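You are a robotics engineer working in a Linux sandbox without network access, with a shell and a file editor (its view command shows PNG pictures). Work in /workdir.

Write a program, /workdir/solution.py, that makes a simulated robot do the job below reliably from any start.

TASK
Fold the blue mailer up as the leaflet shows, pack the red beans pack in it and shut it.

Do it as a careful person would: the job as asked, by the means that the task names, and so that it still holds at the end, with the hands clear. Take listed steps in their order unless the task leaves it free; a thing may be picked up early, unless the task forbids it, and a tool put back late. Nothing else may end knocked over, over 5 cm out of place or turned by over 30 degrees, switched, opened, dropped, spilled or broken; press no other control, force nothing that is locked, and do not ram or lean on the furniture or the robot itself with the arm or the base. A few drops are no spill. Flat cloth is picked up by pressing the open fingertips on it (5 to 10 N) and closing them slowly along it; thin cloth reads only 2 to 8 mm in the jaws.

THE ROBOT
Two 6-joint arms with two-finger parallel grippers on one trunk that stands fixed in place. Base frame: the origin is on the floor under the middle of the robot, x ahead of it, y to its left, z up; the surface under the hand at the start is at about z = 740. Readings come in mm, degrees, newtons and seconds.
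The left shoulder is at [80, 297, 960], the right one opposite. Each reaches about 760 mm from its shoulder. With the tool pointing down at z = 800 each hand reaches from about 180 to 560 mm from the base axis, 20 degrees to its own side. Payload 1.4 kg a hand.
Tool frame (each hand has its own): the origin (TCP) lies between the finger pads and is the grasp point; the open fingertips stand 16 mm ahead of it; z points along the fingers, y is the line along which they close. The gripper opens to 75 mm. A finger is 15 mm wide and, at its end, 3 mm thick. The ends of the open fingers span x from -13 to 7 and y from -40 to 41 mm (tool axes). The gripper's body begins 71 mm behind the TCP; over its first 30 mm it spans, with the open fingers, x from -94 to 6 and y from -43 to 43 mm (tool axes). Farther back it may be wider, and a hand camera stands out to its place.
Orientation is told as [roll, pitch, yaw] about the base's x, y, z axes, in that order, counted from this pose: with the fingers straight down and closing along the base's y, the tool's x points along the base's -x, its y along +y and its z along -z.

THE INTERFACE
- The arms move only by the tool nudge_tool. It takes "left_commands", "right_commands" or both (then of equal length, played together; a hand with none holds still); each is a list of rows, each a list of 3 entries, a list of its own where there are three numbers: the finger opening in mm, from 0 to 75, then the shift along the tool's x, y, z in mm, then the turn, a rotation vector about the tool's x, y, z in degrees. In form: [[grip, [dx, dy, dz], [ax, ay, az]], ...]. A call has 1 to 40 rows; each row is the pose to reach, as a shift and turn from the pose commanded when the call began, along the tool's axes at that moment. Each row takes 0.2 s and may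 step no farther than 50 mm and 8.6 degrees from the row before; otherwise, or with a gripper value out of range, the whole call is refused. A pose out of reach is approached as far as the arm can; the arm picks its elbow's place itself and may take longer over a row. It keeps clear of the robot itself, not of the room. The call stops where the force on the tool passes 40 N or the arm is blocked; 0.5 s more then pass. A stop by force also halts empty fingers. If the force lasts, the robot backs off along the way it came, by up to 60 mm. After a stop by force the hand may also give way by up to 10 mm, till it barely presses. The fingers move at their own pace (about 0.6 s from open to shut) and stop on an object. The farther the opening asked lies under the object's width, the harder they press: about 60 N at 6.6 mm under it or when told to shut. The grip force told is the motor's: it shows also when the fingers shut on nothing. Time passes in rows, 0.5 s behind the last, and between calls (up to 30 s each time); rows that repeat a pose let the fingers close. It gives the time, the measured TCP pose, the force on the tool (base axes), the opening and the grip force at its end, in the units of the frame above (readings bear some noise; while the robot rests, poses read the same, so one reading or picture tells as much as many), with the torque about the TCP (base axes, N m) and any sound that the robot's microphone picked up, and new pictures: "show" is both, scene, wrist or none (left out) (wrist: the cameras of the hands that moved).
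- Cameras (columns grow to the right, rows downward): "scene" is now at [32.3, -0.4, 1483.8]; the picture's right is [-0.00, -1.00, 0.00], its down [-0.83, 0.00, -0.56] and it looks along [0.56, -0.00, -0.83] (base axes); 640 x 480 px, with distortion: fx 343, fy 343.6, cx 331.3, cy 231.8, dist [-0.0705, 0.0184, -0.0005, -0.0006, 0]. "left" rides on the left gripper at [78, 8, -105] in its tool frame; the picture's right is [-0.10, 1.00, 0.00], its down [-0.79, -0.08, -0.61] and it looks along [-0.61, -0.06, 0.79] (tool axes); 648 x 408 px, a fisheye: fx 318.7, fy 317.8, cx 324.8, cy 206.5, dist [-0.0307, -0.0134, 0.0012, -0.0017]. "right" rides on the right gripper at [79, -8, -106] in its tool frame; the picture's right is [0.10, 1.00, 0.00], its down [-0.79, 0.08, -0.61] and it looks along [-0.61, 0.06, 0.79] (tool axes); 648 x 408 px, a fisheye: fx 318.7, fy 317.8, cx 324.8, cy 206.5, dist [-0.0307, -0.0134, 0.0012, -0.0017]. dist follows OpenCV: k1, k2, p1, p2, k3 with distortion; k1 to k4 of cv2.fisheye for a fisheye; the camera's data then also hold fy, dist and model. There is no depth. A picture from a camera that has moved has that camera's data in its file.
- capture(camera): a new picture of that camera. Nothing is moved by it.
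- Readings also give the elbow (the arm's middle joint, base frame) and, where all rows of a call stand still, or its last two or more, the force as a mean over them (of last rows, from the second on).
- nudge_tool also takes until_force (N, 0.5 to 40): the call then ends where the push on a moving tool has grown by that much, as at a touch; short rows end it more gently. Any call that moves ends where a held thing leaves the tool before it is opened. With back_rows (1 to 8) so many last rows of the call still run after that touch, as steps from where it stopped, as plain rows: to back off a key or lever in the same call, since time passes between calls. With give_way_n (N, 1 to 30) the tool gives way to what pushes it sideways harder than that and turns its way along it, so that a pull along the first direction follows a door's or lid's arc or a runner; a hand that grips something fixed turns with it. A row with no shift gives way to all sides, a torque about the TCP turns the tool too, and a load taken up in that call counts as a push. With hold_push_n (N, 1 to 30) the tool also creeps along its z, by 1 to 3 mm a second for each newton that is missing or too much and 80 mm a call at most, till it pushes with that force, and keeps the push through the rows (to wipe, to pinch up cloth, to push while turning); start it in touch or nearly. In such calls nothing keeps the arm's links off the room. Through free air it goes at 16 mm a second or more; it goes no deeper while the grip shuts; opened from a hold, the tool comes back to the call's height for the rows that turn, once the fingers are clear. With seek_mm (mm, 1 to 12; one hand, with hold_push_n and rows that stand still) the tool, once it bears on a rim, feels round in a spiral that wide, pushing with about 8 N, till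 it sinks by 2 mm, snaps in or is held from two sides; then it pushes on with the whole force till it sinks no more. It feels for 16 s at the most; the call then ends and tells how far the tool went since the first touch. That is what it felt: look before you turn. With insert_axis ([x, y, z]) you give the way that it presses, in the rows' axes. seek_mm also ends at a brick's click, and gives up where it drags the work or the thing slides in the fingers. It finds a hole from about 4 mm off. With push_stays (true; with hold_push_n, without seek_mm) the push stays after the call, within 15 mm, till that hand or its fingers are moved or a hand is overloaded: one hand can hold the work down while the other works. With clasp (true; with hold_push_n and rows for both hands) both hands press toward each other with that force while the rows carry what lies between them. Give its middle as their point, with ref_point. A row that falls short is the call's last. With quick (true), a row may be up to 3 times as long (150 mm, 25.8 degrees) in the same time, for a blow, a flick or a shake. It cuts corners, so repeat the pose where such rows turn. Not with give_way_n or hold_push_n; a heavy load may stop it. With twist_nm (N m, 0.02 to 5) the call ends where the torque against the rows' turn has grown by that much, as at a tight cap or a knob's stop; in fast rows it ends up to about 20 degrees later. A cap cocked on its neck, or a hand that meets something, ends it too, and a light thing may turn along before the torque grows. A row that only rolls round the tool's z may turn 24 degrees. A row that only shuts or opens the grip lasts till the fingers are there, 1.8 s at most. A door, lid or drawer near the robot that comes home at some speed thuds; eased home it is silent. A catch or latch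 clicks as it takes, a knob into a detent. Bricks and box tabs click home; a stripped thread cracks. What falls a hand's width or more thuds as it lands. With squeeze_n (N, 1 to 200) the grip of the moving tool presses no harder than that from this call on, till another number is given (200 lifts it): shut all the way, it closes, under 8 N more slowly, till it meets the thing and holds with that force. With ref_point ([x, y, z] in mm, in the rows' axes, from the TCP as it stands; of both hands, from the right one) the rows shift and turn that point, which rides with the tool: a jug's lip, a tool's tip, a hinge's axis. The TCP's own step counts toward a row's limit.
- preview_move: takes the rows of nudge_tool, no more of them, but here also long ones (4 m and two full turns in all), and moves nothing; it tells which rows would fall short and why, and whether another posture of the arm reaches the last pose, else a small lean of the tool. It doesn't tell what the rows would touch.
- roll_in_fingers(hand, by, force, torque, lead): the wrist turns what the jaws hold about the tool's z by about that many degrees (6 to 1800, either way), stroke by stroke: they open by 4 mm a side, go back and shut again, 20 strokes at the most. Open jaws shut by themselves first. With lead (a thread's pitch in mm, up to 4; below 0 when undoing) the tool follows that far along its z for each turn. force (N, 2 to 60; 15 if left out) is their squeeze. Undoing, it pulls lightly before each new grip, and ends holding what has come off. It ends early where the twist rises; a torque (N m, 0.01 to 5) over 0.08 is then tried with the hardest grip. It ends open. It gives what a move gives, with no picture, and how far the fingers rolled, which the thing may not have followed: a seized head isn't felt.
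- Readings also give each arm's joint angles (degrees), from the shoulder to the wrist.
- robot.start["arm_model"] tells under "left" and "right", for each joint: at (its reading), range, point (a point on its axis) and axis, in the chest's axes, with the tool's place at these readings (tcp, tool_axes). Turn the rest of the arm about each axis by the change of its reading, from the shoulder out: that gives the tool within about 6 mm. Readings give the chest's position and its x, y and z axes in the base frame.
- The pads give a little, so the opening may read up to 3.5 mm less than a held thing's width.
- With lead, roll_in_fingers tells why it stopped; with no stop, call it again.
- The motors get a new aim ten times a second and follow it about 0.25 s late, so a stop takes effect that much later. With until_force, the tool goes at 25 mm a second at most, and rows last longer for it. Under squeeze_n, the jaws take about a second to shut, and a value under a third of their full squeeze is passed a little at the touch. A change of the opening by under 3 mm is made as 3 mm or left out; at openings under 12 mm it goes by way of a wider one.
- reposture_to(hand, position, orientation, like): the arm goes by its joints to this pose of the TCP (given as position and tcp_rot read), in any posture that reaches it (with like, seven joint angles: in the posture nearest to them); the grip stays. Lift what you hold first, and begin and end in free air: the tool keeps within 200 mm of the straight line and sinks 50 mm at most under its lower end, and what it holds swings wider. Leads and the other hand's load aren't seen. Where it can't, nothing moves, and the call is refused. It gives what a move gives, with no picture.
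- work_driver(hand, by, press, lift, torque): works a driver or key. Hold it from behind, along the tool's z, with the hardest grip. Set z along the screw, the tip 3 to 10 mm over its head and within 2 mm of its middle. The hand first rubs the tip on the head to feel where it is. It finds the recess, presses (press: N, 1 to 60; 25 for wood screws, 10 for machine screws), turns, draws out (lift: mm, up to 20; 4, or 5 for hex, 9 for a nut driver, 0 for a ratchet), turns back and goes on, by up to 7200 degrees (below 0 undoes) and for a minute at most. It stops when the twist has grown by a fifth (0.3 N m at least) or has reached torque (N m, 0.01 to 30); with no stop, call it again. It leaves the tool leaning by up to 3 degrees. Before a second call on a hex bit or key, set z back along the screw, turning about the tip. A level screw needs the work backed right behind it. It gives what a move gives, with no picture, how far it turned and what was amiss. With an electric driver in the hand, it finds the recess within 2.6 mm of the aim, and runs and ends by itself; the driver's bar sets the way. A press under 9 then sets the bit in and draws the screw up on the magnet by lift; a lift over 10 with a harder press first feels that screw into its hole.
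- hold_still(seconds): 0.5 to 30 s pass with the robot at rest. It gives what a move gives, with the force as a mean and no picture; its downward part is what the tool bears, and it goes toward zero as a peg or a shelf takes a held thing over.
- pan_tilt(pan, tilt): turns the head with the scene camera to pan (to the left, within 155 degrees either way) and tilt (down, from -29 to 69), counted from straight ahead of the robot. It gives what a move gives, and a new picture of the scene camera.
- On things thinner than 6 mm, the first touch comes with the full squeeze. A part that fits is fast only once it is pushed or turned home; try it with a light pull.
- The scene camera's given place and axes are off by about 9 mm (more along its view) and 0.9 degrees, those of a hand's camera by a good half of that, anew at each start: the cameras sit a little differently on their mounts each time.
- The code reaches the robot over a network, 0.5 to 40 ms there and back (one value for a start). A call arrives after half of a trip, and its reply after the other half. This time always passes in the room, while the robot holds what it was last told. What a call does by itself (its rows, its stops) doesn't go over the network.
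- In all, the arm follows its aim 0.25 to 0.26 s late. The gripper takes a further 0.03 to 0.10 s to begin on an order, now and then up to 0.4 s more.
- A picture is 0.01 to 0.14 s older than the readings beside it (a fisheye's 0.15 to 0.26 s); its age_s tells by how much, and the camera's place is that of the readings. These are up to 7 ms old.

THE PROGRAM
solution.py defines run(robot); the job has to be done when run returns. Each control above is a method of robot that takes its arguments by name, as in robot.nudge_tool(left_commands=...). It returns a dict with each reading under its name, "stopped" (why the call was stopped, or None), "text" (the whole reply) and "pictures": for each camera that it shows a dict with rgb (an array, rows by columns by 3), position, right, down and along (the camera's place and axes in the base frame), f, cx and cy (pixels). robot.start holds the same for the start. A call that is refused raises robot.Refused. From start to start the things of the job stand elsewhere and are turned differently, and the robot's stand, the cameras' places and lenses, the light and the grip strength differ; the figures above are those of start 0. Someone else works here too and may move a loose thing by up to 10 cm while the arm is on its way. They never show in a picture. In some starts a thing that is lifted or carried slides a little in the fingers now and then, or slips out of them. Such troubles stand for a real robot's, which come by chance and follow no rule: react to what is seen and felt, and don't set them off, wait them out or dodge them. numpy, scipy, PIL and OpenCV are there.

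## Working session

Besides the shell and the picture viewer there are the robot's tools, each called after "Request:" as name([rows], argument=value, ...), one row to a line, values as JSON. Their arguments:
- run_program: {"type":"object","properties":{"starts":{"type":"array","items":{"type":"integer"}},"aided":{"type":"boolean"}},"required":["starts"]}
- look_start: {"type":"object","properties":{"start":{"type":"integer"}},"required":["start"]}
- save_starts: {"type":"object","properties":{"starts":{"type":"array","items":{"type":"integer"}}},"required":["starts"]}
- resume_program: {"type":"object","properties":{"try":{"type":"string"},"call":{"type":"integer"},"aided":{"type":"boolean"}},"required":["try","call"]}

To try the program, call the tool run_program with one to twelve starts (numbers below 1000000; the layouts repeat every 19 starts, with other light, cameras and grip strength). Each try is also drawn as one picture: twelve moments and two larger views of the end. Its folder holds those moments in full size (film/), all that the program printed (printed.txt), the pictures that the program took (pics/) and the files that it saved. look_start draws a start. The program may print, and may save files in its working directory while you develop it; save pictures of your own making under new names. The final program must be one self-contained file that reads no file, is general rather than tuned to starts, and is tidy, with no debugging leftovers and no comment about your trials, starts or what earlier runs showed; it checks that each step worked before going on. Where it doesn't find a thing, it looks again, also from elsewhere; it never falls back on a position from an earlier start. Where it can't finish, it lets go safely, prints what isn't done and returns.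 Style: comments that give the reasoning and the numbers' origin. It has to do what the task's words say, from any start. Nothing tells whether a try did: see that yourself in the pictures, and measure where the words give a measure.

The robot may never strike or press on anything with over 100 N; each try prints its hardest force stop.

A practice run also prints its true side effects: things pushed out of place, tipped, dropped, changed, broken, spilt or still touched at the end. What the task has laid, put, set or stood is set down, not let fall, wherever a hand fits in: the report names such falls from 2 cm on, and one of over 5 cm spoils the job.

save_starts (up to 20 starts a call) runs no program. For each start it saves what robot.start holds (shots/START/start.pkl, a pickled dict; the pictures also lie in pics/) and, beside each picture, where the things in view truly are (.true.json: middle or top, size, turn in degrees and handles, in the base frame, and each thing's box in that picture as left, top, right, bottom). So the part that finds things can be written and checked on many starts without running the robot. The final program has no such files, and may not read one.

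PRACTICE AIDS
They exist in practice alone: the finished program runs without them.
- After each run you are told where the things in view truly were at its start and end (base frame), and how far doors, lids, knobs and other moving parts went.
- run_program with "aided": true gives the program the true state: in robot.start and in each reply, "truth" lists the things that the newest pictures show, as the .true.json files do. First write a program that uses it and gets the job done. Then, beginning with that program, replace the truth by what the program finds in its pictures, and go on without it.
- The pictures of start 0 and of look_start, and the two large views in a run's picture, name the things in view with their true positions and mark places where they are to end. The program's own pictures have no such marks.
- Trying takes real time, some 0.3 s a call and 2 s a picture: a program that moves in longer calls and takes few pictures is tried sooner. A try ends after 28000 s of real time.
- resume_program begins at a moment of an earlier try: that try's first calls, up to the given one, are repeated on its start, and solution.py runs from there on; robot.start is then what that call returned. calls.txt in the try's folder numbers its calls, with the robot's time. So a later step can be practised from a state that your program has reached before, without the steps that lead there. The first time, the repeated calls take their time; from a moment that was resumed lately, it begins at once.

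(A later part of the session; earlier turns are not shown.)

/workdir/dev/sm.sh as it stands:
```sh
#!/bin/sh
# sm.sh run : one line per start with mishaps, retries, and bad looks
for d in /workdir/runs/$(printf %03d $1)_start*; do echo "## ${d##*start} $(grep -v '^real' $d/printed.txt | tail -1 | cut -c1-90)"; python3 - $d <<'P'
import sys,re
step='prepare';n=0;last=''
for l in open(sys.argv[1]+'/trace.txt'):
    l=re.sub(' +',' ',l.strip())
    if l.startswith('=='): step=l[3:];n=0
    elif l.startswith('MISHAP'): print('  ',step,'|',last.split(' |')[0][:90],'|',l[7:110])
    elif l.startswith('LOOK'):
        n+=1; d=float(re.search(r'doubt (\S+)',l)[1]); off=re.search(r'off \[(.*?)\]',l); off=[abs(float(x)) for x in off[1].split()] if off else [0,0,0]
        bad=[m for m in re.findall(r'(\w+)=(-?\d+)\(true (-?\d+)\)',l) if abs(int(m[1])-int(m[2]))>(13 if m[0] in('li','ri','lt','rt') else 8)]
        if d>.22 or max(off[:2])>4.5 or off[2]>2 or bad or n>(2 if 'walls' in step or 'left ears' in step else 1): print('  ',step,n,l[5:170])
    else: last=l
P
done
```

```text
truly, parts that move: blue mailer front wall turns from 90 (shut) to 0 (open) degrees: 0 at the start, 0 to 0 on the way, 0 at the end; blue mailer left front ear turns from 90 (shut) to 0 (open) degrees: -0 at the start, -0 to -0 on the way, 0 at the end; blue mailer right front ear turns from 90 (shut) to 0 (open) degrees: -0 at the start, -0 to -0 on the way, 0 at the end; blue mailer left outer wall turns from 90 (shut) to 0 (open) degrees: -0 at the start, -0 to -0 on the way, 0 at the end; blue mailer right outer wall turns from 90 (shut) to 0 (open) degrees: -0 at the start, -0 to -0 on the way, 0 at the end; blue mailer back wall turns from 90 (shut) to 0 (open) degrees: -0 at the start, -0 to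 -0 on the way, 0 at the end; blue mailer left wall top turns from 90 (shut) to 0 (open) degrees: 0 at the start, 0 to 0.1 on the way, 0.1 at the end; blue mailer right wall top turns from 90 (shut) to 0 (open) degrees: 0 at the start, 0 to 0 on the way, -0 at the end
Stopped because stopped in row 17 (right hand): the force on the tool passed its limit at 40 N (the readings are from after the stop); the commanded pose is now the measured one. Not done: folding the mailer up, packing the beans, shutting the mailer
real 51

start 219: the program ran to its end; ended at 779 s after 275 calls; force stops 1, the hardest at 40 N; side effects: none; picture: runs/086_start219/film.png
truly, at the start (base frame, mm): blue mailer middle [285.0, 150.0, 741.0], turned -83.0 degrees; red beans pack middle [431.0, -177.0, 758.0], turned 60.0 degrees; blue mailer inside top [289.0, 151.0, 743.0], turned -83.0 degrees; carrying knob middle [282.0, -441.0, 755.0], turned -90.0 degrees; cayenne shaker middle [372.0, -451.0, 774.0], turned -90.0 degrees; toothpick cup middle [302.0, -521.0, 774.0], turned -90.0 degrees; salt shaker middle [432.0, -521.0, 774.0], turned -90.0 degrees; blue mailer front wall middle [201.0, 140.0, 741.0], turned to 0.0 degrees (shut 90.0, open 0.0); blue mailer back wall middle [371.0, 160.0, 741.0], turned to -0.0 degrees (shut 90.0, open 0.0); blue mailer left outer wall middle [270.0, 279.0, 741.0], turned to -0.0 degrees (shut 90.0, open 0.0); blue mailer left front ear middle [188.0, 258.0, 741.0], turned to -0.0 degrees (shut 90.0, open 0.0); blue mailer left back ear middle [355.0, 278.0, 741.0], turned to 0.0 degrees (shut 90.0, open 0.0); blue mailer left wall top middle [266.0, 314.0, 741.0], turned to 0.0 degrees (shut 90.0, open 0.0);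 blue mailer right outer wall middle [301.0, 21.0, 741.0], turned to -0.0 degrees (shut 90.0, open 0.0); blue mailer right front ear middle [216.0, 22.0, 741.0], turned to -0.0 degrees (shut 90.0, open 0.0); blue mailer right back ear middle [383.0, 42.0, 741.0], turned to 0.0 degrees (shut 90.0, open 0.0)
truly, at the end (base frame, mm): blue mailer left wall top middle [380.0, 147.0, 805.0], turned to 78.7 degrees (shut 90.0, open 0.0); blue mailer right wall top middle [382.0, -44.0, 805.0], turned to 79.6 degrees (shut 90.0, open 0.0); blue mailer left outer wall middle [379.0, 150.0, 773.0], turned to 89.7 degrees (shut 90.0, open 0.0); blue mailer right outer wall middle [382.0, -47.0, 773.0], turned to 89.6 degrees (shut 90.0, open 0.0); blue mailer left inner wall middle [380.0, 143.0, 775.0], turned to 100.5 degrees (shut 90.0, open 0.0); blue mailer right inner wall middle [382.0, -40.0, 775.0], turned to 99.7 degrees (shut 90.0, open 0.0); blue mailer lid middle [381.0, 51.0, 802.0], turned to 91.5 degrees (shut 90.0, open 0.0); blue mailer front wall middle [326.0, 51.0, 773.0], turned to 89.3 degrees (shut 90.0, open 0.0); blue mailer tuck flap middle [329.0, 51.0, 772.0], turned to 88.1 degrees (shut 90.0, open 0.0); blue mailer back wall middle [434.0, 52.0, 773.0], turned to 91.0 degrees (shut 90.0, open 0.0); cayenne shaker middle [372.0, -451.0, 774.0], turned -90.0 degrees; carrying knob middle [282.0, -441.0, 755.0], turned -90.0 degrees; leaflet middle [703.0, 2.0, 873.0], turned -96.0 degrees; toothpick cup middle [302.0, -521.0, 774.0], turned -90.0 degrees; salt shaker middle [432.0, -521.0, 774.0], turned -90.0 degrees
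truly, parts that move: blue mailer front wall turns from 90 (shut) to 0 (open) degrees: 0 at the start, 0 to 143.6 on the way, 89.3 at the end; blue mailer back wall turns from 90 (shut) to 0 (open) degrees: -0 at the start, -0 to 146.7 on the way, 91 at the end; blue mailer left outer wall turns from 90 (shut) to 0 (open) degrees: -0 at the start, -0.1 to 90.5 on the way, 89.7 at the end; blue mailer left front ear turns from 90 (shut) to 0 (open) degrees: -0 at the start, -14.9 to 150.1 on the way, 89.5 at the end; blue mailer left back ear turns from 90 (shut) to 0 (open) degrees: 0 at the start, -24.5 to 158.5 on the way, 89.5 at the end; blue mailer left wall top turns from 90 (shut) to 0 (open) degrees: 0 at the start, 0 to 80.4 on the way, 78.7 at the end; blue mailer right outer wall turns from 90 (shut) to 0 (open) degrees: -0 at the start, -0 to 90.5 on the way, 89.6 at the end; blue mailer right front ear turns from 90 (shut) to 0 (open) degrees: -0 at the start, -15.4 to 147.1 on the way, 89.5 at the end
Mishap: stopped in row 3 (left hand): the force on the tool passed its limit at 40 N (the readings are from after the stop); the commanded pose is now the measured one
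Mishap: the fingertip slipped off the flap's nose
The mailer is folded, packed and shut.
real 1045

start 224: the program ran to its end; ended at 739 s after 262 calls; force stops 0; side effects: none; picture: runs/086_start224/film.png
truly, at the start (base frame, mm): blue mailer middle [471.0, 140.0, 741.0], turned -74.0 degrees; red beans pack middle [515.0, -162.0, 758.0], turned -169.0 degrees; blue mailer inside top [475.0, 141.0, 743.0], turned -74.0 degrees; toothpick cup middle [452.0, -421.0, 774.0], turned -90.0 degrees; carrying knob middle [432.0, -341.0, 755.0], turned -90.0 degrees; blue mailer front wall middle [390.0, 115.0, 741.0], turned to 0.0 degrees (shut 90.0, open 0.0); blue mailer left front ear middle [357.0, 230.0, 741.0], turned to -0.0 degrees (shut 90.0, open 0.0); cayenne shaker middle [522.0, -351.0, 774.0], turned -90.0 degrees; blue mailer left outer wall middle [434.0, 264.0, 741.0], turned to -0.0 degrees (shut 90.0, open 0.0); blue mailer right front ear middle [424.0, 2.0, 741.0], turned to -0.0 degrees (shut 90.0, open 0.0); blue mailer left wall top middle [425.0, 298.0, 741.0], turned to 0.0 degrees (shut 90.0, open 0.0); blue mailer left inner wall middle [415.0, 330.0, 741.0], turned to 0.0 degrees (shut 90.0, open 0.0); salt shaker middle [582.0, -421.0, 774.0], turned -90.0 degrees; blue mailer right outer wall middle [508.0, 15.0, 741.0], turned to -0.0 degrees (shut 90.0, open 0.0); blue mailer left back ear middle [518.0, 277.0, 741.0], turned to 0.0 degrees (shut 90.0, open 0.0); blue mailer back wall middle [553.0, 164.0, 741.0], turned to -0.0 degrees (shut 90.0, open 0.0)
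truly, at the end (base frame, mm): blue mailer left wall top middle [371.0, 149.0, 805.0], turned to 79.1 degrees (shut 90.0, open 0.0); blue mailer right wall top middle [372.0, -41.0, 805.0], turned to 78.4 degrees (shut 90.0, open 0.0); blue mailer left outer wall middle [371.0, 153.0, 773.0], turned to 89.7 degrees (shut 90.0, open 0.0); blue mailer left inner wall middle [371.0, 146.0, 775.0], turned to 100.1 degrees (shut 90.0, open 0.0); blue mailer right outer wall middle [372.0, -44.0, 773.0], turned to 89.7 degrees (shut 90.0, open 0.0); blue mailer right inner wall middle [372.0, -37.0, 775.0], turned to 100.8 degrees (shut 90.0, open 0.0); blue mailer lid middle [372.0, 54.0, 802.0], turned to 91.5 degrees (shut 90.0, open 0.0); blue mailer front wall middle [317.0, 54.0, 773.0], turned to 89.3 degrees (shut 90.0, open 0.0); blue mailer tuck flap middle [320.0, 54.0, 772.0], turned to 88.1 degrees (shut 90.0, open 0.0); blue mailer back wall middle [425.0, 54.0, 773.0], turned to 91.0 degrees (shut 90.0, open 0.0); carrying knob middle [432.0, -341.0, 755.0], turned -90.0 degrees; cayenne shaker middle [522.0, -351.0, 774.0], turned -90.0 degrees; toothpick cup middle [452.0, -421.0, 774.0], turned -90.0 degrees
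truly, parts that move: blue mailer front wall turns from 90 (shut) to 0 (open) degrees: 0 at the start, 0 to 142.1 on the way, 89.3 at the end; blue mailer left front ear turns from 90 (shut) to 0 (open) degrees: -0 at the start, -11.9 to 148.9 on the way, 90.1 at the end; blue mailer left outer wall turns from 90 (shut) to 0 (open) degrees: -0 at the start, -0.1 to 90.4 on the way, 89.7 at the end; blue mailer right front ear turns from 90 (shut) to 0 (open) degrees: -0 at the start, -12.5 to 147.7 on the way, 89.5 at the end; blue mailer left wall top turns from 90 (shut) to 0 (open) degrees: 0 at the start, 0 to 80.5 on the way, 79.1 at the end; blue mailer left inner wall turns from 90 (shut) to 0 (open) degrees: 0 at the start, 0 to 154.2 on the way, 100.1 at the end; blue mailer right outer wall turns from 90 (shut) to 0 (open) degrees: -0 at the start, -0 to 90.5 on the way, 89.7 at the end; blue mailer left back ear turns from 90 (shut) to 0 (open) degrees: 0 at the start, -27.8 to 161.6 on the way, 89.5 at the end
The mailer is folded, packed and shut.
real 978

start 225: the program ran to its end; ended at 737 s after 257 calls; force stops 0; side effects: none; picture: runs/086_start225/film.png
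truly, at the start (base frame, mm): blue mailer middle [404.0, 289.0, 741.0], turned -116.0 degrees; red beans pack middle [386.0, -95.0, 758.0], turned 2.0 degrees; blue mailer inside top [408.0, 288.0, 743.0], turned -116.0 degrees; toothpick cup middle [452.0, -371.0, 774.0], turned -90.0 degrees; blue mailer front wall middle [327.0, 327.0, 741.0], turned to 0.0 degrees (shut 90.0, open 0.0); carrying knob middle [432.0, -291.0, 755.0], turned -90.0 degrees; blue mailer right front ear middle [277.0, 219.0, 741.0], turned to -0.0 degrees (shut 90.0, open 0.0); blue mailer left front ear middle [380.0, 433.0, 741.0], turned to -0.0 degrees (shut 90.0, open 0.0); cayenne shaker middle [522.0, -301.0, 774.0], turned -90.0 degrees; blue mailer right outer wall middle [348.0, 172.0, 741.0], turned to -0.0 degrees (shut 90.0, open 0.0); blue mailer left outer wall middle [461.0, 406.0, 741.0], turned to -0.0 degrees (shut 90.0, open 0.0); blue mailer back wall middle [481.0, 252.0, 741.0], turned to -0.0 degrees (shut 90.0, open 0.0); blue mailer right wall top middle [332.0, 141.0, 741.0], turned to 0.0 degrees (shut 90.0, open 0.0); blue mailer left wall top middle [476.0, 438.0, 741.0], turned to 0.0 degrees (shut 90.0, open 0.0); blue mailer right back ear middle [428.0, 146.0, 741.0], turned to 0.0 degrees (shut 90.0, open 0.0); blue mailer right inner wall middle [317.0, 110.0, 741.0], turned to 0.0 degrees (shut 90.0, open 0.0)
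truly, at the end (base frame, mm): blue mailer left wall top middle [367.0, 150.0, 805.0], turned to 78.9 degrees (shut 90.0, open 0.0); blue mailer right wall top middle [369.0, -40.0, 805.0], turned to 78.9 degrees (shut 90.0, open 0.0); blue mailer left outer wall middle [367.0, 153.0, 773.0], turned to 89.7 degrees (shut 90.0, open 0.0); blue mailer right outer wall middle [369.0, -44.0, 773.0], turned to 89.7 degrees (shut 90.0, open 0.0); blue mailer left inner wall middle [367.0, 146.0, 775.0], turned to 100.3 degrees (shut 90.0, open 0.0); blue mailer right inner wall middle [369.0, -37.0, 775.0], turned to 100.3 degrees (shut 90.0, open 0.0); blue mailer left lid wing middle [368.0, 140.0, 779.0], turned to 95.5 degrees (shut 90.0, open 0.0); blue mailer right lid wing middle [370.0, -31.0, 779.0], turned to 93.7 degrees (shut 90.0, open 0.0); blue mailer lid middle [368.0, 55.0, 802.0], turned to 91.5 degrees (shut 90.0, open 0.0); carrying knob middle [432.0, -291.0, 755.0], turned -90.0 degrees; blue mailer front wall middle [313.0, 54.0, 773.0], turned to 89.3 degrees (shut 90.0, open 0.0); blue mailer tuck flap middle [317.0, 54.0, 772.0], turned to 88.1 degrees (shut 90.0, open 0.0); blue mailer back wall middle [421.0, 55.0, 773.0], turned to 91.0 degrees (shut 90.0, open 0.0); cayenne shaker middle [522.0, -301.0, 774.0], turned -90.0 degrees; toothpick cup middle [452.0, -371.0, 774.0], turned -90.0 degrees; salt shaker middle [582.0, -371.0, 774.0], turned -90.0 degrees
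truly, parts that move: blue mailer front wall turns from 90 (shut) to 0 (open) degrees: 0 at the start, 0 to 144.2 on the way, 89.3 at the end; blue mailer right front ear turns from 90 (shut) to 0 (open) degrees: -0 at the start, -17.3 to 145.9 on the way, 89.5 at the end; blue mailer left front ear turns from 90 (shut) to 0 (open) degrees: -0 at the start, -17.3 to 151.4 on the way, 89.5 at the end; blue mailer right outer wall turns from 90 (shut) to 0 (open) degrees: -0 at the start, -0 to 90.5 on the way, 89.7 at the end; blue mailer left outer wall turns from 90 (shut) to 0 (open) degrees: -0 at the start, -0.1 to 90.4 on the way, 89.7 at the end; blue mailer back wall turns from 90 (shut) to 0 (open) degrees: -0 at the start, -0 to 149.3 on the way, 91 at the end; blue mailer right wall top turns from 90 (shut) to 0 (open) degrees: 0 at the start, -0.2 to 80.5 on the way, 78.9 at the end; blue mailer left wall top turns from 90 (shut) to 0 (open) degrees: 0 at the start, 0 to 80.4 on the way, 78.9 at the end
The mailer is folded, packed and shut.
real 990

start 226: the program ran to its end; ended at 724 s after 256 calls; force stops 0; side effects: none; picture: runs/086_start226/film.png
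truly, at the start (base frame, mm): blue mailer middle [364.0, 163.0, 741.0], turned -99.0 degrees; red beans pack middle [421.0, -106.0, 758.0], turned -126.0 degrees; blue mailer inside top [368.0, 162.0, 743.0], turned -99.0 degrees; toothpick cup middle [402.0, -421.0, 774.0], turned -90.0 degrees; carrying knob middle [382.0, -341.0, 755.0], turned -90.0 degrees; blue mailer front wall middle [279.0, 176.0, 741.0], turned to 0.0 degrees (shut 90.0, open 0.0); cayenne shaker middle [472.0, -351.0, 774.0], turned -90.0 degrees; blue mailer left front ear middle [299.0, 293.0, 741.0], turned to -0.0 degrees (shut 90.0, open 0.0); blue mailer right front ear middle [262.0, 59.0, 741.0], turned to -0.0 degrees (shut 90.0, open 0.0); salt shaker middle [532.0, -421.0, 774.0], turned -90.0 degrees; blue mailer left outer wall middle [384.0, 291.0, 741.0], turned to -0.0 degrees (shut 90.0, open 0.0); blue mailer right outer wall middle [343.0, 34.0, 741.0], turned to -0.0 degrees (shut 90.0, open 0.0); blue mailer back wall middle [448.0, 149.0, 741.0], turned to -0.0 degrees (shut 90.0, open 0.0); blue mailer left wall top middle [389.0, 325.0, 741.0], turned to 0.0 degrees (shut 90.0, open 0.0); blue mailer right wall top middle [338.0, 0.0, 741.0], turned to 0.0 degrees (shut 90.0, open 0.0); blue mailer left back ear middle [465.0, 267.0, 741.0], turned to 0.0 degrees (shut 90.0, open 0.0)
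truly, at the end (base frame, mm): blue mailer left wall top middle [368.0, 153.0, 805.0], turned to 78.8 degrees (shut 90.0, open 0.0); blue mailer right wall top middle [370.0, -37.0, 805.0], turned to 78.7 degrees (shut 90.0, open 0.0); blue mailer left outer wall middle [368.0, 156.0, 773.0], turned to 89.7 degrees (shut 90.0, open 0.0); blue mailer right outer wall middle [370.0, -41.0, 773.0], turned to 89.7 degrees (shut 90.0, open 0.0); blue mailer left inner wall middle [368.0, 149.0, 775.0], turned to 100.4 degrees (shut 90.0, open 0.0); blue mailer right inner wall middle [370.0, -34.0, 775.0], turned to 100.5 degrees (shut 90.0, open 0.0); blue mailer lid middle [369.0, 58.0, 802.0], turned to 91.5 degrees (shut 90.0, open 0.0); blue mailer front wall middle [314.0, 57.0, 773.0], turned to 89.3 degrees (shut 90.0, open 0.0); blue mailer tuck flap middle [317.0, 57.0, 772.0], turned to 88.1 degrees (shut 90.0, open 0.0); blue mailer back wall middle [422.0, 58.0, 773.0], turned to 91.0 degrees (shut 90.0, open 0.0); carrying knob middle [382.0, -341.0, 755.0], turned -90.0 degrees; cayenne shaker middle [472.0, -351.0, 774.0], turned -90.0 degrees; toothpick cup middle [402.0, -421.0, 774.0], turned -90.0 degrees; salt shaker middle [532.0, -421.0, 774.0], turned -90.0 degrees
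truly, parts that move: blue mailer front wall turns from 90 (shut) to 0 (open) degrees: 0 at the start, 0 to 143.2 on the way, 89.3 at the end; blue mailer left front ear turns from 90 (shut) to 0 (open) degrees: -0 at the start, -14.2 to 149.3 on the way, 89.5 at the end; blue mailer right front ear turns from 90 (shut) to 0 (open) degrees: -0 at the start, -14.2 to 147.8 on the way, 89.5 at the end; blue mailer left outer wall turns from 90 (shut) to 0 (open) degrees: -0 at the start, -0.1 to 90.4 on the way, 89.7 at the end; blue mailer right outer wall turns from 90 (shut) to 0 (open) degrees: -0 at the start, -0 to 90.5 on the way, 89.7 at the end; blue mailer back wall turns from 90 (shut) to 0 (open) degrees: -0 at the start, -0 to 149.2 on the way, 91 at the end; blue mailer left wall top turns from 90 (shut) to 0 (open) degrees: 0 at the start, 0 to 80.8 on the way, 78.8 at the end; blue mailer right wall top turns from 90 (shut) to 0 (open) degrees: 0 at the start, 0 to 80.2 on the way, 78.7 at the end
The mailer is folded, packed and shut.
real 952

start 227: the program ran to its end; ended at 739 s after 266 calls; force stops 0; side effects: none; picture: runs/086_start227/film.png
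truly, at the start (base frame, mm): blue mailer middle [321.0, 96.0, 741.0], turned -74.0 degrees; red beans pack middle [412.0, -306.0, 758.0], turned -111.0 degrees; blue mailer inside top [325.0, 97.0, 743.0], turned -74.0 degrees; blue mailer front wall middle [239.0, 73.0, 741.0], turned to 0.0 degrees (shut 90.0, open 0.0); blue mailer back wall middle [404.0, 119.0, 741.0], turned to -0.0 degrees (shut 90.0, open 0.0); blue mailer right inner wall middle [375.0, -96.0, 741.0], turned to 0.0 degrees (shut 90.0, open 0.0); blue mailer right wall top middle [366.0, -63.0, 741.0], turned to 0.0 degrees (shut 90.0, open 0.0); blue mailer right front ear middle [272.0, -41.0, 741.0], turned to -0.0 degrees (shut 90.0, open 0.0); blue mailer left outer wall middle [287.0, 221.0, 741.0], turned to -0.0 degrees (shut 90.0, open 0.0); blue mailer right outer wall middle [356.0, -29.0, 741.0], turned to -0.0 degrees (shut 90.0, open 0.0); blue mailer left front ear middle [209.0, 188.0, 741.0], turned to -0.0 degrees (shut 90.0, open 0.0); blue mailer left back ear middle [371.0, 233.0, 741.0], turned to 0.0 degrees (shut 90.0, open 0.0); blue mailer right back ear middle [434.0, 4.0, 741.0], turned to 0.0 degrees (shut 90.0, open 0.0); blue mailer left wall top middle [277.0, 255.0, 741.0], turned to 0.0 degrees (shut 90.0, open 0.0); blue mailer lid middle [485.0, 141.0, 741.0], turned to -0.0 degrees (shut 90.0, open 0.0); blue mailer left inner wall middle [268.0, 288.0, 741.0], turned to 0.0 degrees (shut 90.0, open 0.0)
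truly, at the end (base frame, mm): blue mailer right wall top middle [371.0, -45.0, 805.0], turned to 79.0 degrees (shut 90.0, open 0.0); blue mailer left wall top middle [374.0, 145.0, 805.0], turned to 79.2 degrees (shut 90.0, open 0.0); blue mailer right outer wall middle [371.0, -49.0, 773.0], turned to 89.7 degrees (shut 90.0, open 0.0); blue mailer left outer wall middle [374.0, 148.0, 773.0], turned to 89.7 degrees (shut 90.0, open 0.0); blue mailer right inner wall middle [371.0, -42.0, 775.0], turned to 100.2 degrees (shut 90.0, open 0.0); blue mailer left inner wall middle [374.0, 141.0, 775.0], turned to 100.0 degrees (shut 90.0, open 0.0); blue mailer lid middle [373.0, 50.0, 802.0], turned to 91.4 degrees (shut 90.0, open 0.0); blue mailer front wall middle [318.0, 50.0, 773.0], turned to 89.2 degrees (shut 90.0, open 0.0); blue mailer tuck flap middle [321.0, 50.0, 772.0], turned to 88.2 degrees (shut 90.0, open 0.0); blue mailer back wall middle [426.0, 49.0, 773.0], turned to 91.1 degrees (shut 90.0, open 0.0); carrying knob middle [332.0, -491.0, 755.0], turned -90.0 degrees; cayenne shaker middle [422.0, -501.0, 774.0], turned -90.0 degrees; leaflet middle [745.0, -26.0, 873.0], turned -88.0 degrees
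truly, parts that move: blue mailer front wall turns from 90 (shut) to 0 (open) degrees: 0 at the start, 0 to 143.6 on the way, 89.2 at the end; blue mailer back wall turns from 90 (shut) to 0 (open) degrees: -0 at the start, -0 to 149.3 on the way, 91.1 at the end; blue mailer right inner wall turns from 90 (shut) to 0 (open) degrees: 0 at the start, 0 to 154.2 on the way, 100.2 at the end; blue mailer right wall top turns from 90 (shut) to 0 (open) degrees: 0 at the start, 0 to 80.6 on the way, 79 at the end; blue mailer right front ear turns from 90 (shut) to 0 (open) degrees: -0 at the start, -15.8 to 147.4 on the way, 89.5 at the end; blue mailer left outer wall turns from 90 (shut) to 0 (open) degrees: -0 at the start, -0.1 to 90.5 on the way, 89.7 at the end; blue mailer right outer wall turns from 90 (shut) to 0 (open) degrees: -0 at the start, -0 to 90.5 on the way, 89.7 at the end; blue mailer left front ear turns from 90 (shut) to 0 (open) degrees: -0 at the start, -15.1 to 153.7 on the way, 89.5 at the end
The mailer is folded, packed and shut.
real 991

start 228: the program ran to its end; ended at 789 s after 277 calls; force stops 1, the hardest at 40 N; side effects: none; picture: runs/086_start228/film.png
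truly, at the start (base frame, mm): blue mailer middle [393.0, 253.0, 741.0], turned -82.0 degrees; red beans pack middle [492.0, -127.0, 758.0], turned -146.0 degrees; blue mailer inside top [397.0, 253.0, 743.0], turned -82.0 degrees; carrying knob middle [382.0, -341.0, 755.0], turned -90.0 degrees; toothpick cup middle [402.0, -421.0, 774.0], turned -90.0 degrees; blue mailer left outer wall middle [375.0, 382.0, 741.0], turned to -0.0 degrees (shut 90.0, open 0.0); blue mailer left front ear middle [293.0, 359.0, 741.0], turned to -0.0 degrees (shut 90.0, open 0.0); blue mailer front wall middle [309.0, 241.0, 741.0], turned to 0.0 degrees (shut 90.0, open 0.0); blue mailer left wall top middle [370.0, 416.0, 741.0], turned to 0.0 degrees (shut 90.0, open 0.0); blue mailer left back ear middle [460.0, 382.0, 741.0], turned to 0.0 degrees (shut 90.0, open 0.0); blue mailer back wall middle [478.0, 265.0, 741.0], turned to -0.0 degrees (shut 90.0, open 0.0); cayenne shaker middle [472.0, -351.0, 774.0], turned -90.0 degrees; blue mailer left inner wall middle [365.0, 450.0, 741.0], turned to 0.0 degrees (shut 90.0, open 0.0); blue mailer right front ear middle [327.0, 123.0, 741.0], turned to -0.0 degrees (shut 90.0, open 0.0); blue mailer right outer wall middle [411.0, 124.0, 741.0], turned to -0.0 degrees (shut 90.0, open 0.0); blue mailer left lid wing middle [546.0, 386.0, 741.0], turned to 0.0 degrees (shut 90.0, open 0.0)
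truly, at the end (base frame, mm): blue mailer right wall top middle [369.0, -36.0, 805.0], turned to 79.1 degrees (shut 90.0, open 0.0); blue mailer left wall top middle [370.0, 154.0, 805.0], turned to 79.2 degrees (shut 90.0, open 0.0); blue mailer right outer wall middle [369.0, -39.0, 773.0], turned to 89.7 degrees (shut 90.0, open 0.0); blue mailer left outer wall middle [370.0, 158.0, 773.0], turned to 89.7 degrees (shut 90.0, open 0.0); blue mailer right inner wall middle [369.0, -32.0, 775.0], turned to 100.2 degrees (shut 90.0, open 0.0); blue mailer left inner wall middle [370.0, 151.0, 775.0], turned to 100.1 degrees (shut 90.0, open 0.0); blue mailer lid middle [370.0, 59.0, 802.0], turned to 91.4 degrees (shut 90.0, open 0.0); blue mailer front wall middle [315.0, 59.0, 773.0], turned to 89.3 degrees (shut 90.0, open 0.0); blue mailer tuck flap middle [318.0, 59.0, 772.0], turned to 88.2 degrees (shut 90.0, open 0.0); blue mailer back wall middle [423.0, 59.0, 773.0], turned to 91.1 degrees (shut 90.0, open 0.0); carrying knob middle [382.0, -341.0, 755.0], turned -90.0 degrees; cayenne shaker middle [472.0, -351.0, 774.0], turned -90.0 degrees; toothpick cup middle [402.0, -421.0, 774.0], turned -90.0 degrees
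truly, parts that move: blue mailer left outer wall turns from 90 (shut) to 0 (open) degrees: -0 at the start, -0.1 to 90.5 on the way, 89.7 at the end; blue mailer left front ear turns from 90 (shut) to 0 (open) degrees: -0 at the start, -16.7 to 153.2 on the way, 89.5 at the end; blue mailer front wall turns from 90 (shut) to 0 (open) degrees: 0 at the start, 0 to 144 on the way, 89.3 at the end; blue mailer left wall top turns from 90 (shut) to 0 (open) degrees: 0 at the start, 0 to 80.6 on the way, 79.2 at the end; blue mailer left back ear turns from 90 (shut) to 0 (open) degrees: 0 at the start, -30.7 to 160.5 on the way, 89.5 at the end; blue mailer back wall turns from 90 (shut) to 0 (open) degrees: -0 at the start, -0 to 149 on the way, 91.1 at the end; blue mailer left inner wall turns from 90 (shut) to 0 (open) degrees: 0 at the start, 0 to 154.2 on the way, 100.1 at the end; blue mailer right front ear turns from 90 (shut) to 0 (open) degrees: -0 at the start, -16.7 to 145.7 on the way, 89.5 at the end
Mishap: stopped in row 3 (left hand): the force on the tool passed its limit at 40 N (the readings are from after the stop); the commanded pose is now the measured one
Mishap: the fingertip slipped off the flap's nose
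The mailer is folded, packed and shut.
real 1048

start 229: the program ran to its end; ended at 730 s after 261 calls; force stops 0; side effects: none; picture: runs/086_start229/film.png
truly, at the start (base frame, mm): blue mailer middle [235.0, 17.0, 741.0], turned -95.0 degrees; red beans pack middle [430.0, -180.0, 758.0], turned -151.0 degrees; blue mailer inside top [239.0, 17.0, 743.0], turned -95.0 degrees; blue mailer back wall middle [321.0, 9.0, 741.0], turned to -0.0 degrees (shut 90.0, open 0.0); blue mailer left outer wall middle [248.0, 147.0, 741.0], turned to -0.0 degrees (shut 90.0, open 0.0); blue mailer left back ear middle [330.0, 128.0, 741.0], turned to 0.0 degrees (shut 90.0, open 0.0); blue mailer front wall middle [150.0, 25.0, 741.0], turned to -0.0 degrees (shut 90.0, open 0.0); blue mailer left wall top middle [251.0, 181.0, 741.0], turned to 0.0 degrees (shut 90.0, open 0.0); blue mailer left front ear middle [163.0, 143.0, 741.0], turned to -0.0 degrees (shut 90.0, open 0.0); blue mailer lid middle [404.0, 1.0, 741.0], turned to -0.0 degrees (shut 90.0, open 0.0); blue mailer left lid wing middle [415.0, 111.0, 741.0], turned to 0.0 degrees (shut 90.0, open 0.0); blue mailer left inner wall middle [254.0, 216.0, 741.0], turned to 0.0 degrees (shut 90.0, open 0.0); blue mailer right back ear middle [308.0, -109.0, 741.0], turned to 0.0 degrees (shut 90.0, open 0.0); blue mailer right outer wall middle [223.0, -112.0, 741.0], turned to -0.0 degrees (shut 90.0, open 0.0); blue mailer right inner wall middle [217.0, -181.0, 741.0], turned to 0.0 degrees (shut 90.0, open 0.0); blue mailer right front ear middle [140.0, -93.0, 741.0], turned to -0.0 degrees (shut 90.0, open 0.0)
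truly, at the end (base frame, mm): blue mailer right wall top middle [366.0, -43.0, 805.0], turned to 78.8 degrees (shut 90.0, open 0.0); blue mailer left wall top middle [368.0, 147.0, 805.0], turned to 78.7 degrees (shut 90.0, open 0.0); blue mailer right outer wall middle [366.0, -46.0, 773.0], turned to 89.7 degrees (shut 90.0, open 0.0); blue mailer left outer wall middle [368.0, 151.0, 773.0], turned to 89.7 degrees (shut 90.0, open 0.0); blue mailer right inner wall middle [366.0, -39.0, 775.0], turned to 100.4 degrees (shut 90.0, open 0.0); blue mailer left inner wall middle [368.0, 144.0, 775.0], turned to 100.5 degrees (shut 90.0, open 0.0); blue mailer lid middle [367.0, 52.0, 802.0], turned to 91.4 degrees (shut 90.0, open 0.0); blue mailer front wall middle [313.0, 53.0, 773.0], turned to 89.2 degrees (shut 90.0, open 0.0); blue mailer tuck flap middle [316.0, 53.0, 772.0], turned to 88.2 degrees (shut 90.0, open 0.0); blue mailer back wall middle [420.0, 52.0, 773.0], turned to 91.2 degrees (shut 90.0, open 0.0); carrying knob middle [282.0, -441.0, 755.0], turned -90.0 degrees; cayenne shaker middle [372.0, -451.0, 774.0], turned -90.0 degrees; leaflet middle [705.0, 101.0, 873.0], turned -90.0 degrees; toothpick cup middle [302.0, -521.0, 774.0], turned -90.0 degrees; salt shaker middle [432.0, -521.0, 774.0], turned -90.0 degrees
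truly, parts that move: blue mailer back wall turns from 90 (shut) to 0 (open) degrees: -0 at the start, -0 to 147.1 on the way, 91.2 at the end; blue mailer left outer wall turns from 90 (shut) to 0 (open) degrees: -0 at the start, -0.1 to 90.5 on the way, 89.7 at the end; blue mailer left back ear turns from 90 (shut) to 0 (open) degrees: 0 at the start, -25.7 to 155.2 on the way, 89.5 at the end; blue mailer front wall turns from 90 (shut) to 0 (open) degrees: -0 at the start, -0 to 143.8 on the way, 89.2 at the end; blue mailer left wall top turns from 90 (shut) to 0 (open) degrees: 0 at the start, 0 to 80.2 on the way, 78.7 at the end; blue mailer left front ear turns from 90 (shut) to 0 (open) degrees: -0 at the start, -16.2 to 152.6 on the way, 89.5 at the end; blue mailer lid turns from 90 (shut) to 0 (open) degrees: -0 at the start, -28.7 to 91.4 on the way, 91.4 at the end; blue mailer left lid wing turns from 90 (shut) to 0 (open) degrees: 0 at the start, 0 to 158.8 on the way, 92.6 at the end
The mailer is folded, packed and shut.
real 962

start 230: the program ran to its end; ended at 751 s after 267 calls; force stops 0; side effects: none; picture: runs/086_start230/film.png
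truly, at the start (base frame, mm): blue mailer middle [304.0, 165.0, 741.0], turned -78.0 degrees; red beans pack middle [460.0, -93.0, 758.0], turned -95.0 degrees; blue mailer inside top [308.0, 166.0, 743.0], turned -78.0 degrees; toothpick cup middle [352.0, -421.0, 774.0], turned -90.0 degrees; cayenne shaker middle [422.0, -351.0, 774.0], turned -90.0 degrees; salt shaker middle [482.0, -421.0, 774.0], turned -90.0 degrees; blue mailer left outer wall middle [276.0, 292.0, 741.0], turned to -0.0 degrees (shut 90.0, open 0.0); blue mailer left back ear middle [360.0, 299.0, 741.0], turned to 0.0 degrees (shut 90.0, open 0.0); blue mailer left wall top middle [268.0, 326.0, 741.0], turned to 0.0 degrees (shut 90.0, open 0.0); carrying knob middle [332.0, -341.0, 755.0], turned -90.0 degrees; blue mailer left inner wall middle [261.0, 359.0, 741.0], turned to 0.0 degrees (shut 90.0, open 0.0); blue mailer left front ear middle [196.0, 263.0, 741.0], turned to -0.0 degrees (shut 90.0, open 0.0); blue mailer back wall middle [387.0, 183.0, 741.0], turned to -0.0 degrees (shut 90.0, open 0.0); blue mailer left lid wing middle [446.0, 309.0, 741.0], turned to 0.0 degrees (shut 90.0, open 0.0); blue mailer front wall middle [221.0, 146.0, 741.0], turned to 0.0 degrees (shut 90.0, open 0.0); blue mailer lid middle [469.0, 202.0, 741.0], turned to -0.0 degrees (shut 90.0, open 0.0)
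truly, at the end (base frame, mm): blue mailer right wall top middle [371.0, -46.0, 805.0], turned to 79.0 degrees (shut 90.0, open 0.0); blue mailer left wall top middle [370.0, 145.0, 805.0], turned to 78.6 degrees (shut 90.0, open 0.0); blue mailer right outer wall middle [371.0, -49.0, 773.0], turned to 89.7 degrees (shut 90.0, open 0.0); blue mailer left outer wall middle [370.0, 148.0, 773.0], turned to 89.7 degrees (shut 90.0, open 0.0); blue mailer right inner wall middle [371.0, -42.0, 775.0], turned to 100.2 degrees (shut 90.0, open 0.0); blue mailer right lid wing middle [373.0, -36.0, 779.0], turned to 93.7 degrees (shut 90.0, open 0.0); blue mailer left inner wall middle [370.0, 141.0, 775.0], turned to 100.6 degrees (shut 90.0, open 0.0); blue mailer lid middle [371.0, 49.0, 802.0], turned to 91.4 degrees (shut 90.0, open 0.0); blue mailer front wall middle [316.0, 49.0, 773.0], turned to 89.3 degrees (shut 90.0, open 0.0); blue mailer tuck flap middle [319.0, 49.0, 772.0], turned to 88.2 degrees (shut 90.0, open 0.0); blue mailer back wall middle [424.0, 50.0, 773.0], turned to 91.1 degrees (shut 90.0, open 0.0); carrying knob middle [332.0, -341.0, 755.0], turned -90.0 degrees; cayenne shaker middle [422.0, -351.0, 774.0], turned -90.0 degrees; toothpick cup middle [352.0, -421.0, 774.0], turned -90.0 degrees; salt shaker middle [482.0, -421.0, 774.0], turned -90.0 degrees; leaflet middle [736.0, 220.0, 873.0], turned -88.0 degrees
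truly, parts that move: blue mailer left outer wall turns from 90 (shut) to 0 (open) degrees: -0 at the start, -0.1 to 90.5 on the way, 89.7 at the end; blue mailer left back ear turns from 90 (shut) to 0 (open) degrees: 0 at the start, -28 to 157.1 on the way, 89.5 at the end; blue mailer left wall top turns from 90 (shut) to 0 (open) degrees: 0 at the start, 0 to 80.2 on the way, 78.6 at the end; blue mailer left inner wall turns from 90 (shut) to 0 (open) degrees: 0 at the start, 0 to 154.2 on the way, 100.6 at the end; blue mailer left front ear turns from 90 (shut) to 0 (open) degrees: -0 at the start, -14.2 to 150 on the way, 89.5 at the end; blue mailer back wall turns from 90 (shut) to 0 (open) degrees: -0 at the start, -0 to 148.3 on the way, 91.1 at the end; blue mailer left lid wing turns from 90 (shut) to 0 (open) degrees: 0 at the start, 0 to 159.6 on the way, 93.2 at the end; blue mailer front wall turns from 90 (shut) to 0 (open) degrees: 0 at the start, 0 to 143.2 on the way, 89.3 at the end
The mailer is folded, packed and shut.
real 1001

start 231: the program ran to its end; ended at 785 s after 280 calls; force stops 0; side effects: none; picture: runs/086_start231/film.png
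truly, at the start (base frame, mm): blue mailer middle [418.0, 151.0, 741.0], turned -91.0 degrees; red beans pack middle [624.0, -118.0, 758.0], turned -4.0 degrees; blue mailer inside top [422.0, 151.0, 743.0], turned -91.0 degrees; toothpick cup middle [402.0, -421.0, 774.0], turned -90.0 degrees; blue mailer left front ear middle [335.0, 270.0, 741.0], turned to -0.0 degrees (shut 90.0, open 0.0); blue mailer front wall middle [333.0, 152.0, 741.0], turned to 0.0 degrees (shut 90.0, open 0.0); carrying knob middle [382.0, -341.0, 755.0], turned -90.0 degrees; blue mailer left outer wall middle [420.0, 281.0, 741.0], turned to -0.0 degrees (shut 90.0, open 0.0); cayenne shaker middle [472.0, -351.0, 774.0], turned -90.0 degrees; blue mailer left wall top middle [420.0, 316.0, 741.0], turned to 0.0 degrees (shut 90.0, open 0.0); salt shaker middle [532.0, -421.0, 774.0], turned -90.0 degrees; blue mailer left inner wall middle [420.0, 350.0, 741.0], turned to 0.0 degrees (shut 90.0, open 0.0); blue mailer left back ear middle [504.0, 269.0, 741.0], turned to 0.0 degrees (shut 90.0, open 0.0); blue mailer right front ear middle [333.0, 33.0, 741.0], turned to -0.0 degrees (shut 90.0, open 0.0); blue mailer back wall middle [504.0, 150.0, 741.0], turned to -0.0 degrees (shut 90.0, open 0.0); blue mailer right outer wall middle [417.0, 21.0, 741.0], turned to -0.0 degrees (shut 90.0, open 0.0)
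truly, at the end (base frame, mm): blue mailer right wall top middle [372.0, -43.0, 805.0], turned to 78.7 degrees (shut 90.0, open 0.0); blue mailer left wall top middle [369.0, 148.0, 805.0], turned to 78.8 degrees (shut 90.0, open 0.0); blue mailer right outer wall middle [372.0, -46.0, 773.0], turned to 89.7 degrees (shut 90.0, open 0.0); blue mailer left outer wall middle [369.0, 151.0, 773.0], turned to 89.7 degrees (shut 90.0, open 0.0); blue mailer right inner wall middle [372.0, -39.0, 775.0], turned to 100.5 degrees (shut 90.0, open 0.0); blue mailer left inner wall middle [369.0, 144.0, 775.0], turned to 100.4 degrees (shut 90.0, open 0.0); blue mailer left lid wing middle [370.0, 138.0, 779.0], turned to 93.3 degrees (shut 90.0, open 0.0); blue mailer lid middle [371.0, 53.0, 802.0], turned to 91.5 degrees (shut 90.0, open 0.0); blue mailer front wall middle [316.0, 52.0, 773.0], turned to 89.3 degrees (shut 90.0, open 0.0); blue mailer tuck flap middle [319.0, 52.0, 772.0], turned to 88.1 degrees (shut 90.0, open 0.0); blue mailer back wall middle [424.0, 53.0, 773.0], turned to 91.0 degrees (shut 90.0, open 0.0); carrying knob middle [382.0, -341.0, 755.0], turned -90.0 degrees; cayenne shaker middle [472.0, -351.0, 774.0], turned -90.0 degrees; toothpick cup middle [402.0, -421.0, 774.0], turned -90.0 degrees; salt shaker middle [532.0, -421.0, 774.0], turned -90.0 degrees
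truly, parts that move: blue mailer left front ear turns from 90 (shut) to 0 (open) degrees: -0 at the start, -13.1 to 150.1 on the way, 89.5 at the end; blue mailer front wall turns from 90 (shut) to 0 (open) degrees: 0 at the start, 0 to 142.7 on the way, 89.3 at the end; blue mailer left outer wall turns from 90 (shut) to 0 (open) degrees: -0 at the start, -0.1 to 90.4 on the way, 89.7 at the end; blue mailer left wall top turns from 90 (shut) to 0 (open) degrees: 0 at the start, 0 to 80.2 on the way, 78.8 at the end; blue mailer left inner wall turns from 90 (shut) to 0 (open) degrees: 0 at the start, 0 to 154.2 on the way, 100.4 at the end; blue mailer left back ear turns from 90 (shut) to 0 (open) degrees: 0 at the start, -30.7 to 156.5 on the way, 89.5 at the end; blue mailer right front ear turns from 90 (shut) to 0 (open) degrees: -0 at the start, -13.1 to 148.4 on the way, 89.5 at the end; blue mailer back wall turns from 90 (shut) to 0 (open) degrees: -0 at the start, -0 to 149 on the way, 91 at the end
The mailer is folded, packed and shut.
real 1013
```

```bash
cd /workdir/dev && ./sm.sh 86 | tail -40 && wc -l src/*
```

```text
## 214 The mailer is folded, packed and shut.
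## 217 Stopped because stopped in row 17 (right hand): the force on the tool passed its limit at 
   prepare | 23 51 slide:1051<bring_blank l(-17 -16 2) e(22 92 -1) F(1 -2 1) g0.0 r(-80 337 3) e(63 -85 | stopped in row 17 (right hand): the force on the tool passed its limit at 40 N (the readings are from a
## 218 The mailer is folded, packed and shut.
   shut the lid 1 [366.9 55.8 -1.6] off [ 1.1 -0.2 -0.3] doubt 0.06 lid=86(true 91) tuck=99(true 88) lw=99(true 94)
## 219 The mailer is folded, packed and shut.
   lock the right side | 160 482 stand_flap:1540<close_side r(-41 143 28) e(-1 -12 2) F(2 0 -0) g49.4 | stopped in row 3 (left hand): the force on the tool passed its limit at 40 N (the readings are from aft
   lock the right side | 171 509 stand_flap:1537<close_side r(-39 111 62) e(1 -16 7) F(3 -1 -1) g65.6 | the fingertip slipped off the flap's nose
   lock the right side 2 [373.9 57.6 -0.7] off [1.1 1.4 0.1] doubt 0.06 ro=21 rt=0(true 10) ri=89(true 79)
   lock the right side 3 [380. 53.2 -0.3] off [0.3 1.1 0.5] doubt 0.12 rfe=84(true 90) ro=90 rt=79 ri=100
   shut the lid 1 [383.5 51.6 0.4] off [ 0.8 -0.5 0.1] doubt 0.09 lid=84(true 92) tuck=99(true 88) lw=100(true 93) rfe=84(true 90)
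## 224 The mailer is folded, packed and shut.
   shut the lid 1 [373. 51.2 0.3] off [ 2. -0.7 0.3] doubt 0.09 lid=84(true 92) tuck=99(true 88) lfe=86(true 90) rfe=85(true 90)
## 225 The mailer is folded, packed and shut.
   shut the lid 1 [369.7 54.4 0.1] off [ 1.9 -1.4 0. ] doubt 0.11 lid=84(true 92) tuck=100(true 88) rfe=83(true 90)
## 226 The mailer is folded, packed and shut.
   shut the lid 1 [370.4 52.9 0.5] off [ 1.9 -1.4 1. ] doubt 0.08 lid=84(true 92) tuck=97(true 88) rfe=85(true 90)
## 227 The mailer is folded, packed and shut.
   bend the right flap to a hook 2 [378.6 57.2 -0. ] off [ 1.3 2.1 -0.5] doubt 0.04 rt=0(true 11) ri=98(true 87)
## 228 The mailer is folded, packed and shut.
   lock the right side | 164 494 stand_flap:1540<close_side r(-31 140 37) e(-0 -16 11) F(3 -2 -1) g49.5 | stopped in row 3 (left hand): the force on the tool passed its limit at 40 N (the readings are from aft
   lock the right side | 175 522 stand_flap:1537<close_side r(-30 110 62) e(2 -17 7) F(3 -2 -2) g65.2 | the fingertip slipped off the flap's nose
   lock the right side 2 [372.7 62.7 -1. ] off [ 1.3 0.5 -0.1] doubt 0.06 ro=22 rt=0(true 10) ri=90(true 81)
   lock the right side 3 [370. 59.3 -0.7] off [0.8 1. 0.2] doubt 0.06 rfe=84(true 90) ro=89 rt=79 ri=100
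   shut the lid 1 [372.8 59.2 -0.9] off [ 2.5 -0. 0.1] doubt 0.08 lid=86(true 91) tuck=98(true 88) rfe=84(true 90)
## 229 The mailer is folded, packed and shut.
## 230 The mailer is folded, packed and shut.
   bend the right flap to a hook 2 [376.9 58.1 -0. ] off [1.6 1.9 0.1] doubt 0.05 rt=0(true 11) ri=98(true 87)
   shut the lid 1 [373.6 52.2 -0.1] off [ 1.4 -0.1 0. ] doubt 0.07 lid=85(true 91) tuck=99(true 88) rfe=84(true 90)
## 231 The mailer is folded, packed and shut.
   bend the right flap to a hook 2 [376.8 56.7 -0. ] off [1.7 1.2 0.4] doubt 0.07 rt=0(true 11) ri=98(true 87)
   shut the lid 1 [373.2 52.2 1.2] off [ 2.1 -1.4 0.6] doubt 0.04 lid=84(true 92) tuck=99(true 88) rfe=85(true 90)
  219 src/p1_geometry.py
  336 src/p2_vision.py
  106 src/p2b_fit.py
   46 src/p3_pack.py
  189 src/p4_arms.py
  303 src/p5_job.py
  204 src/p6_walls.py
  198 src/p7_sides.py
  155 src/p8_lid.py
  177 src/p9_steps.py
 1933 total
```

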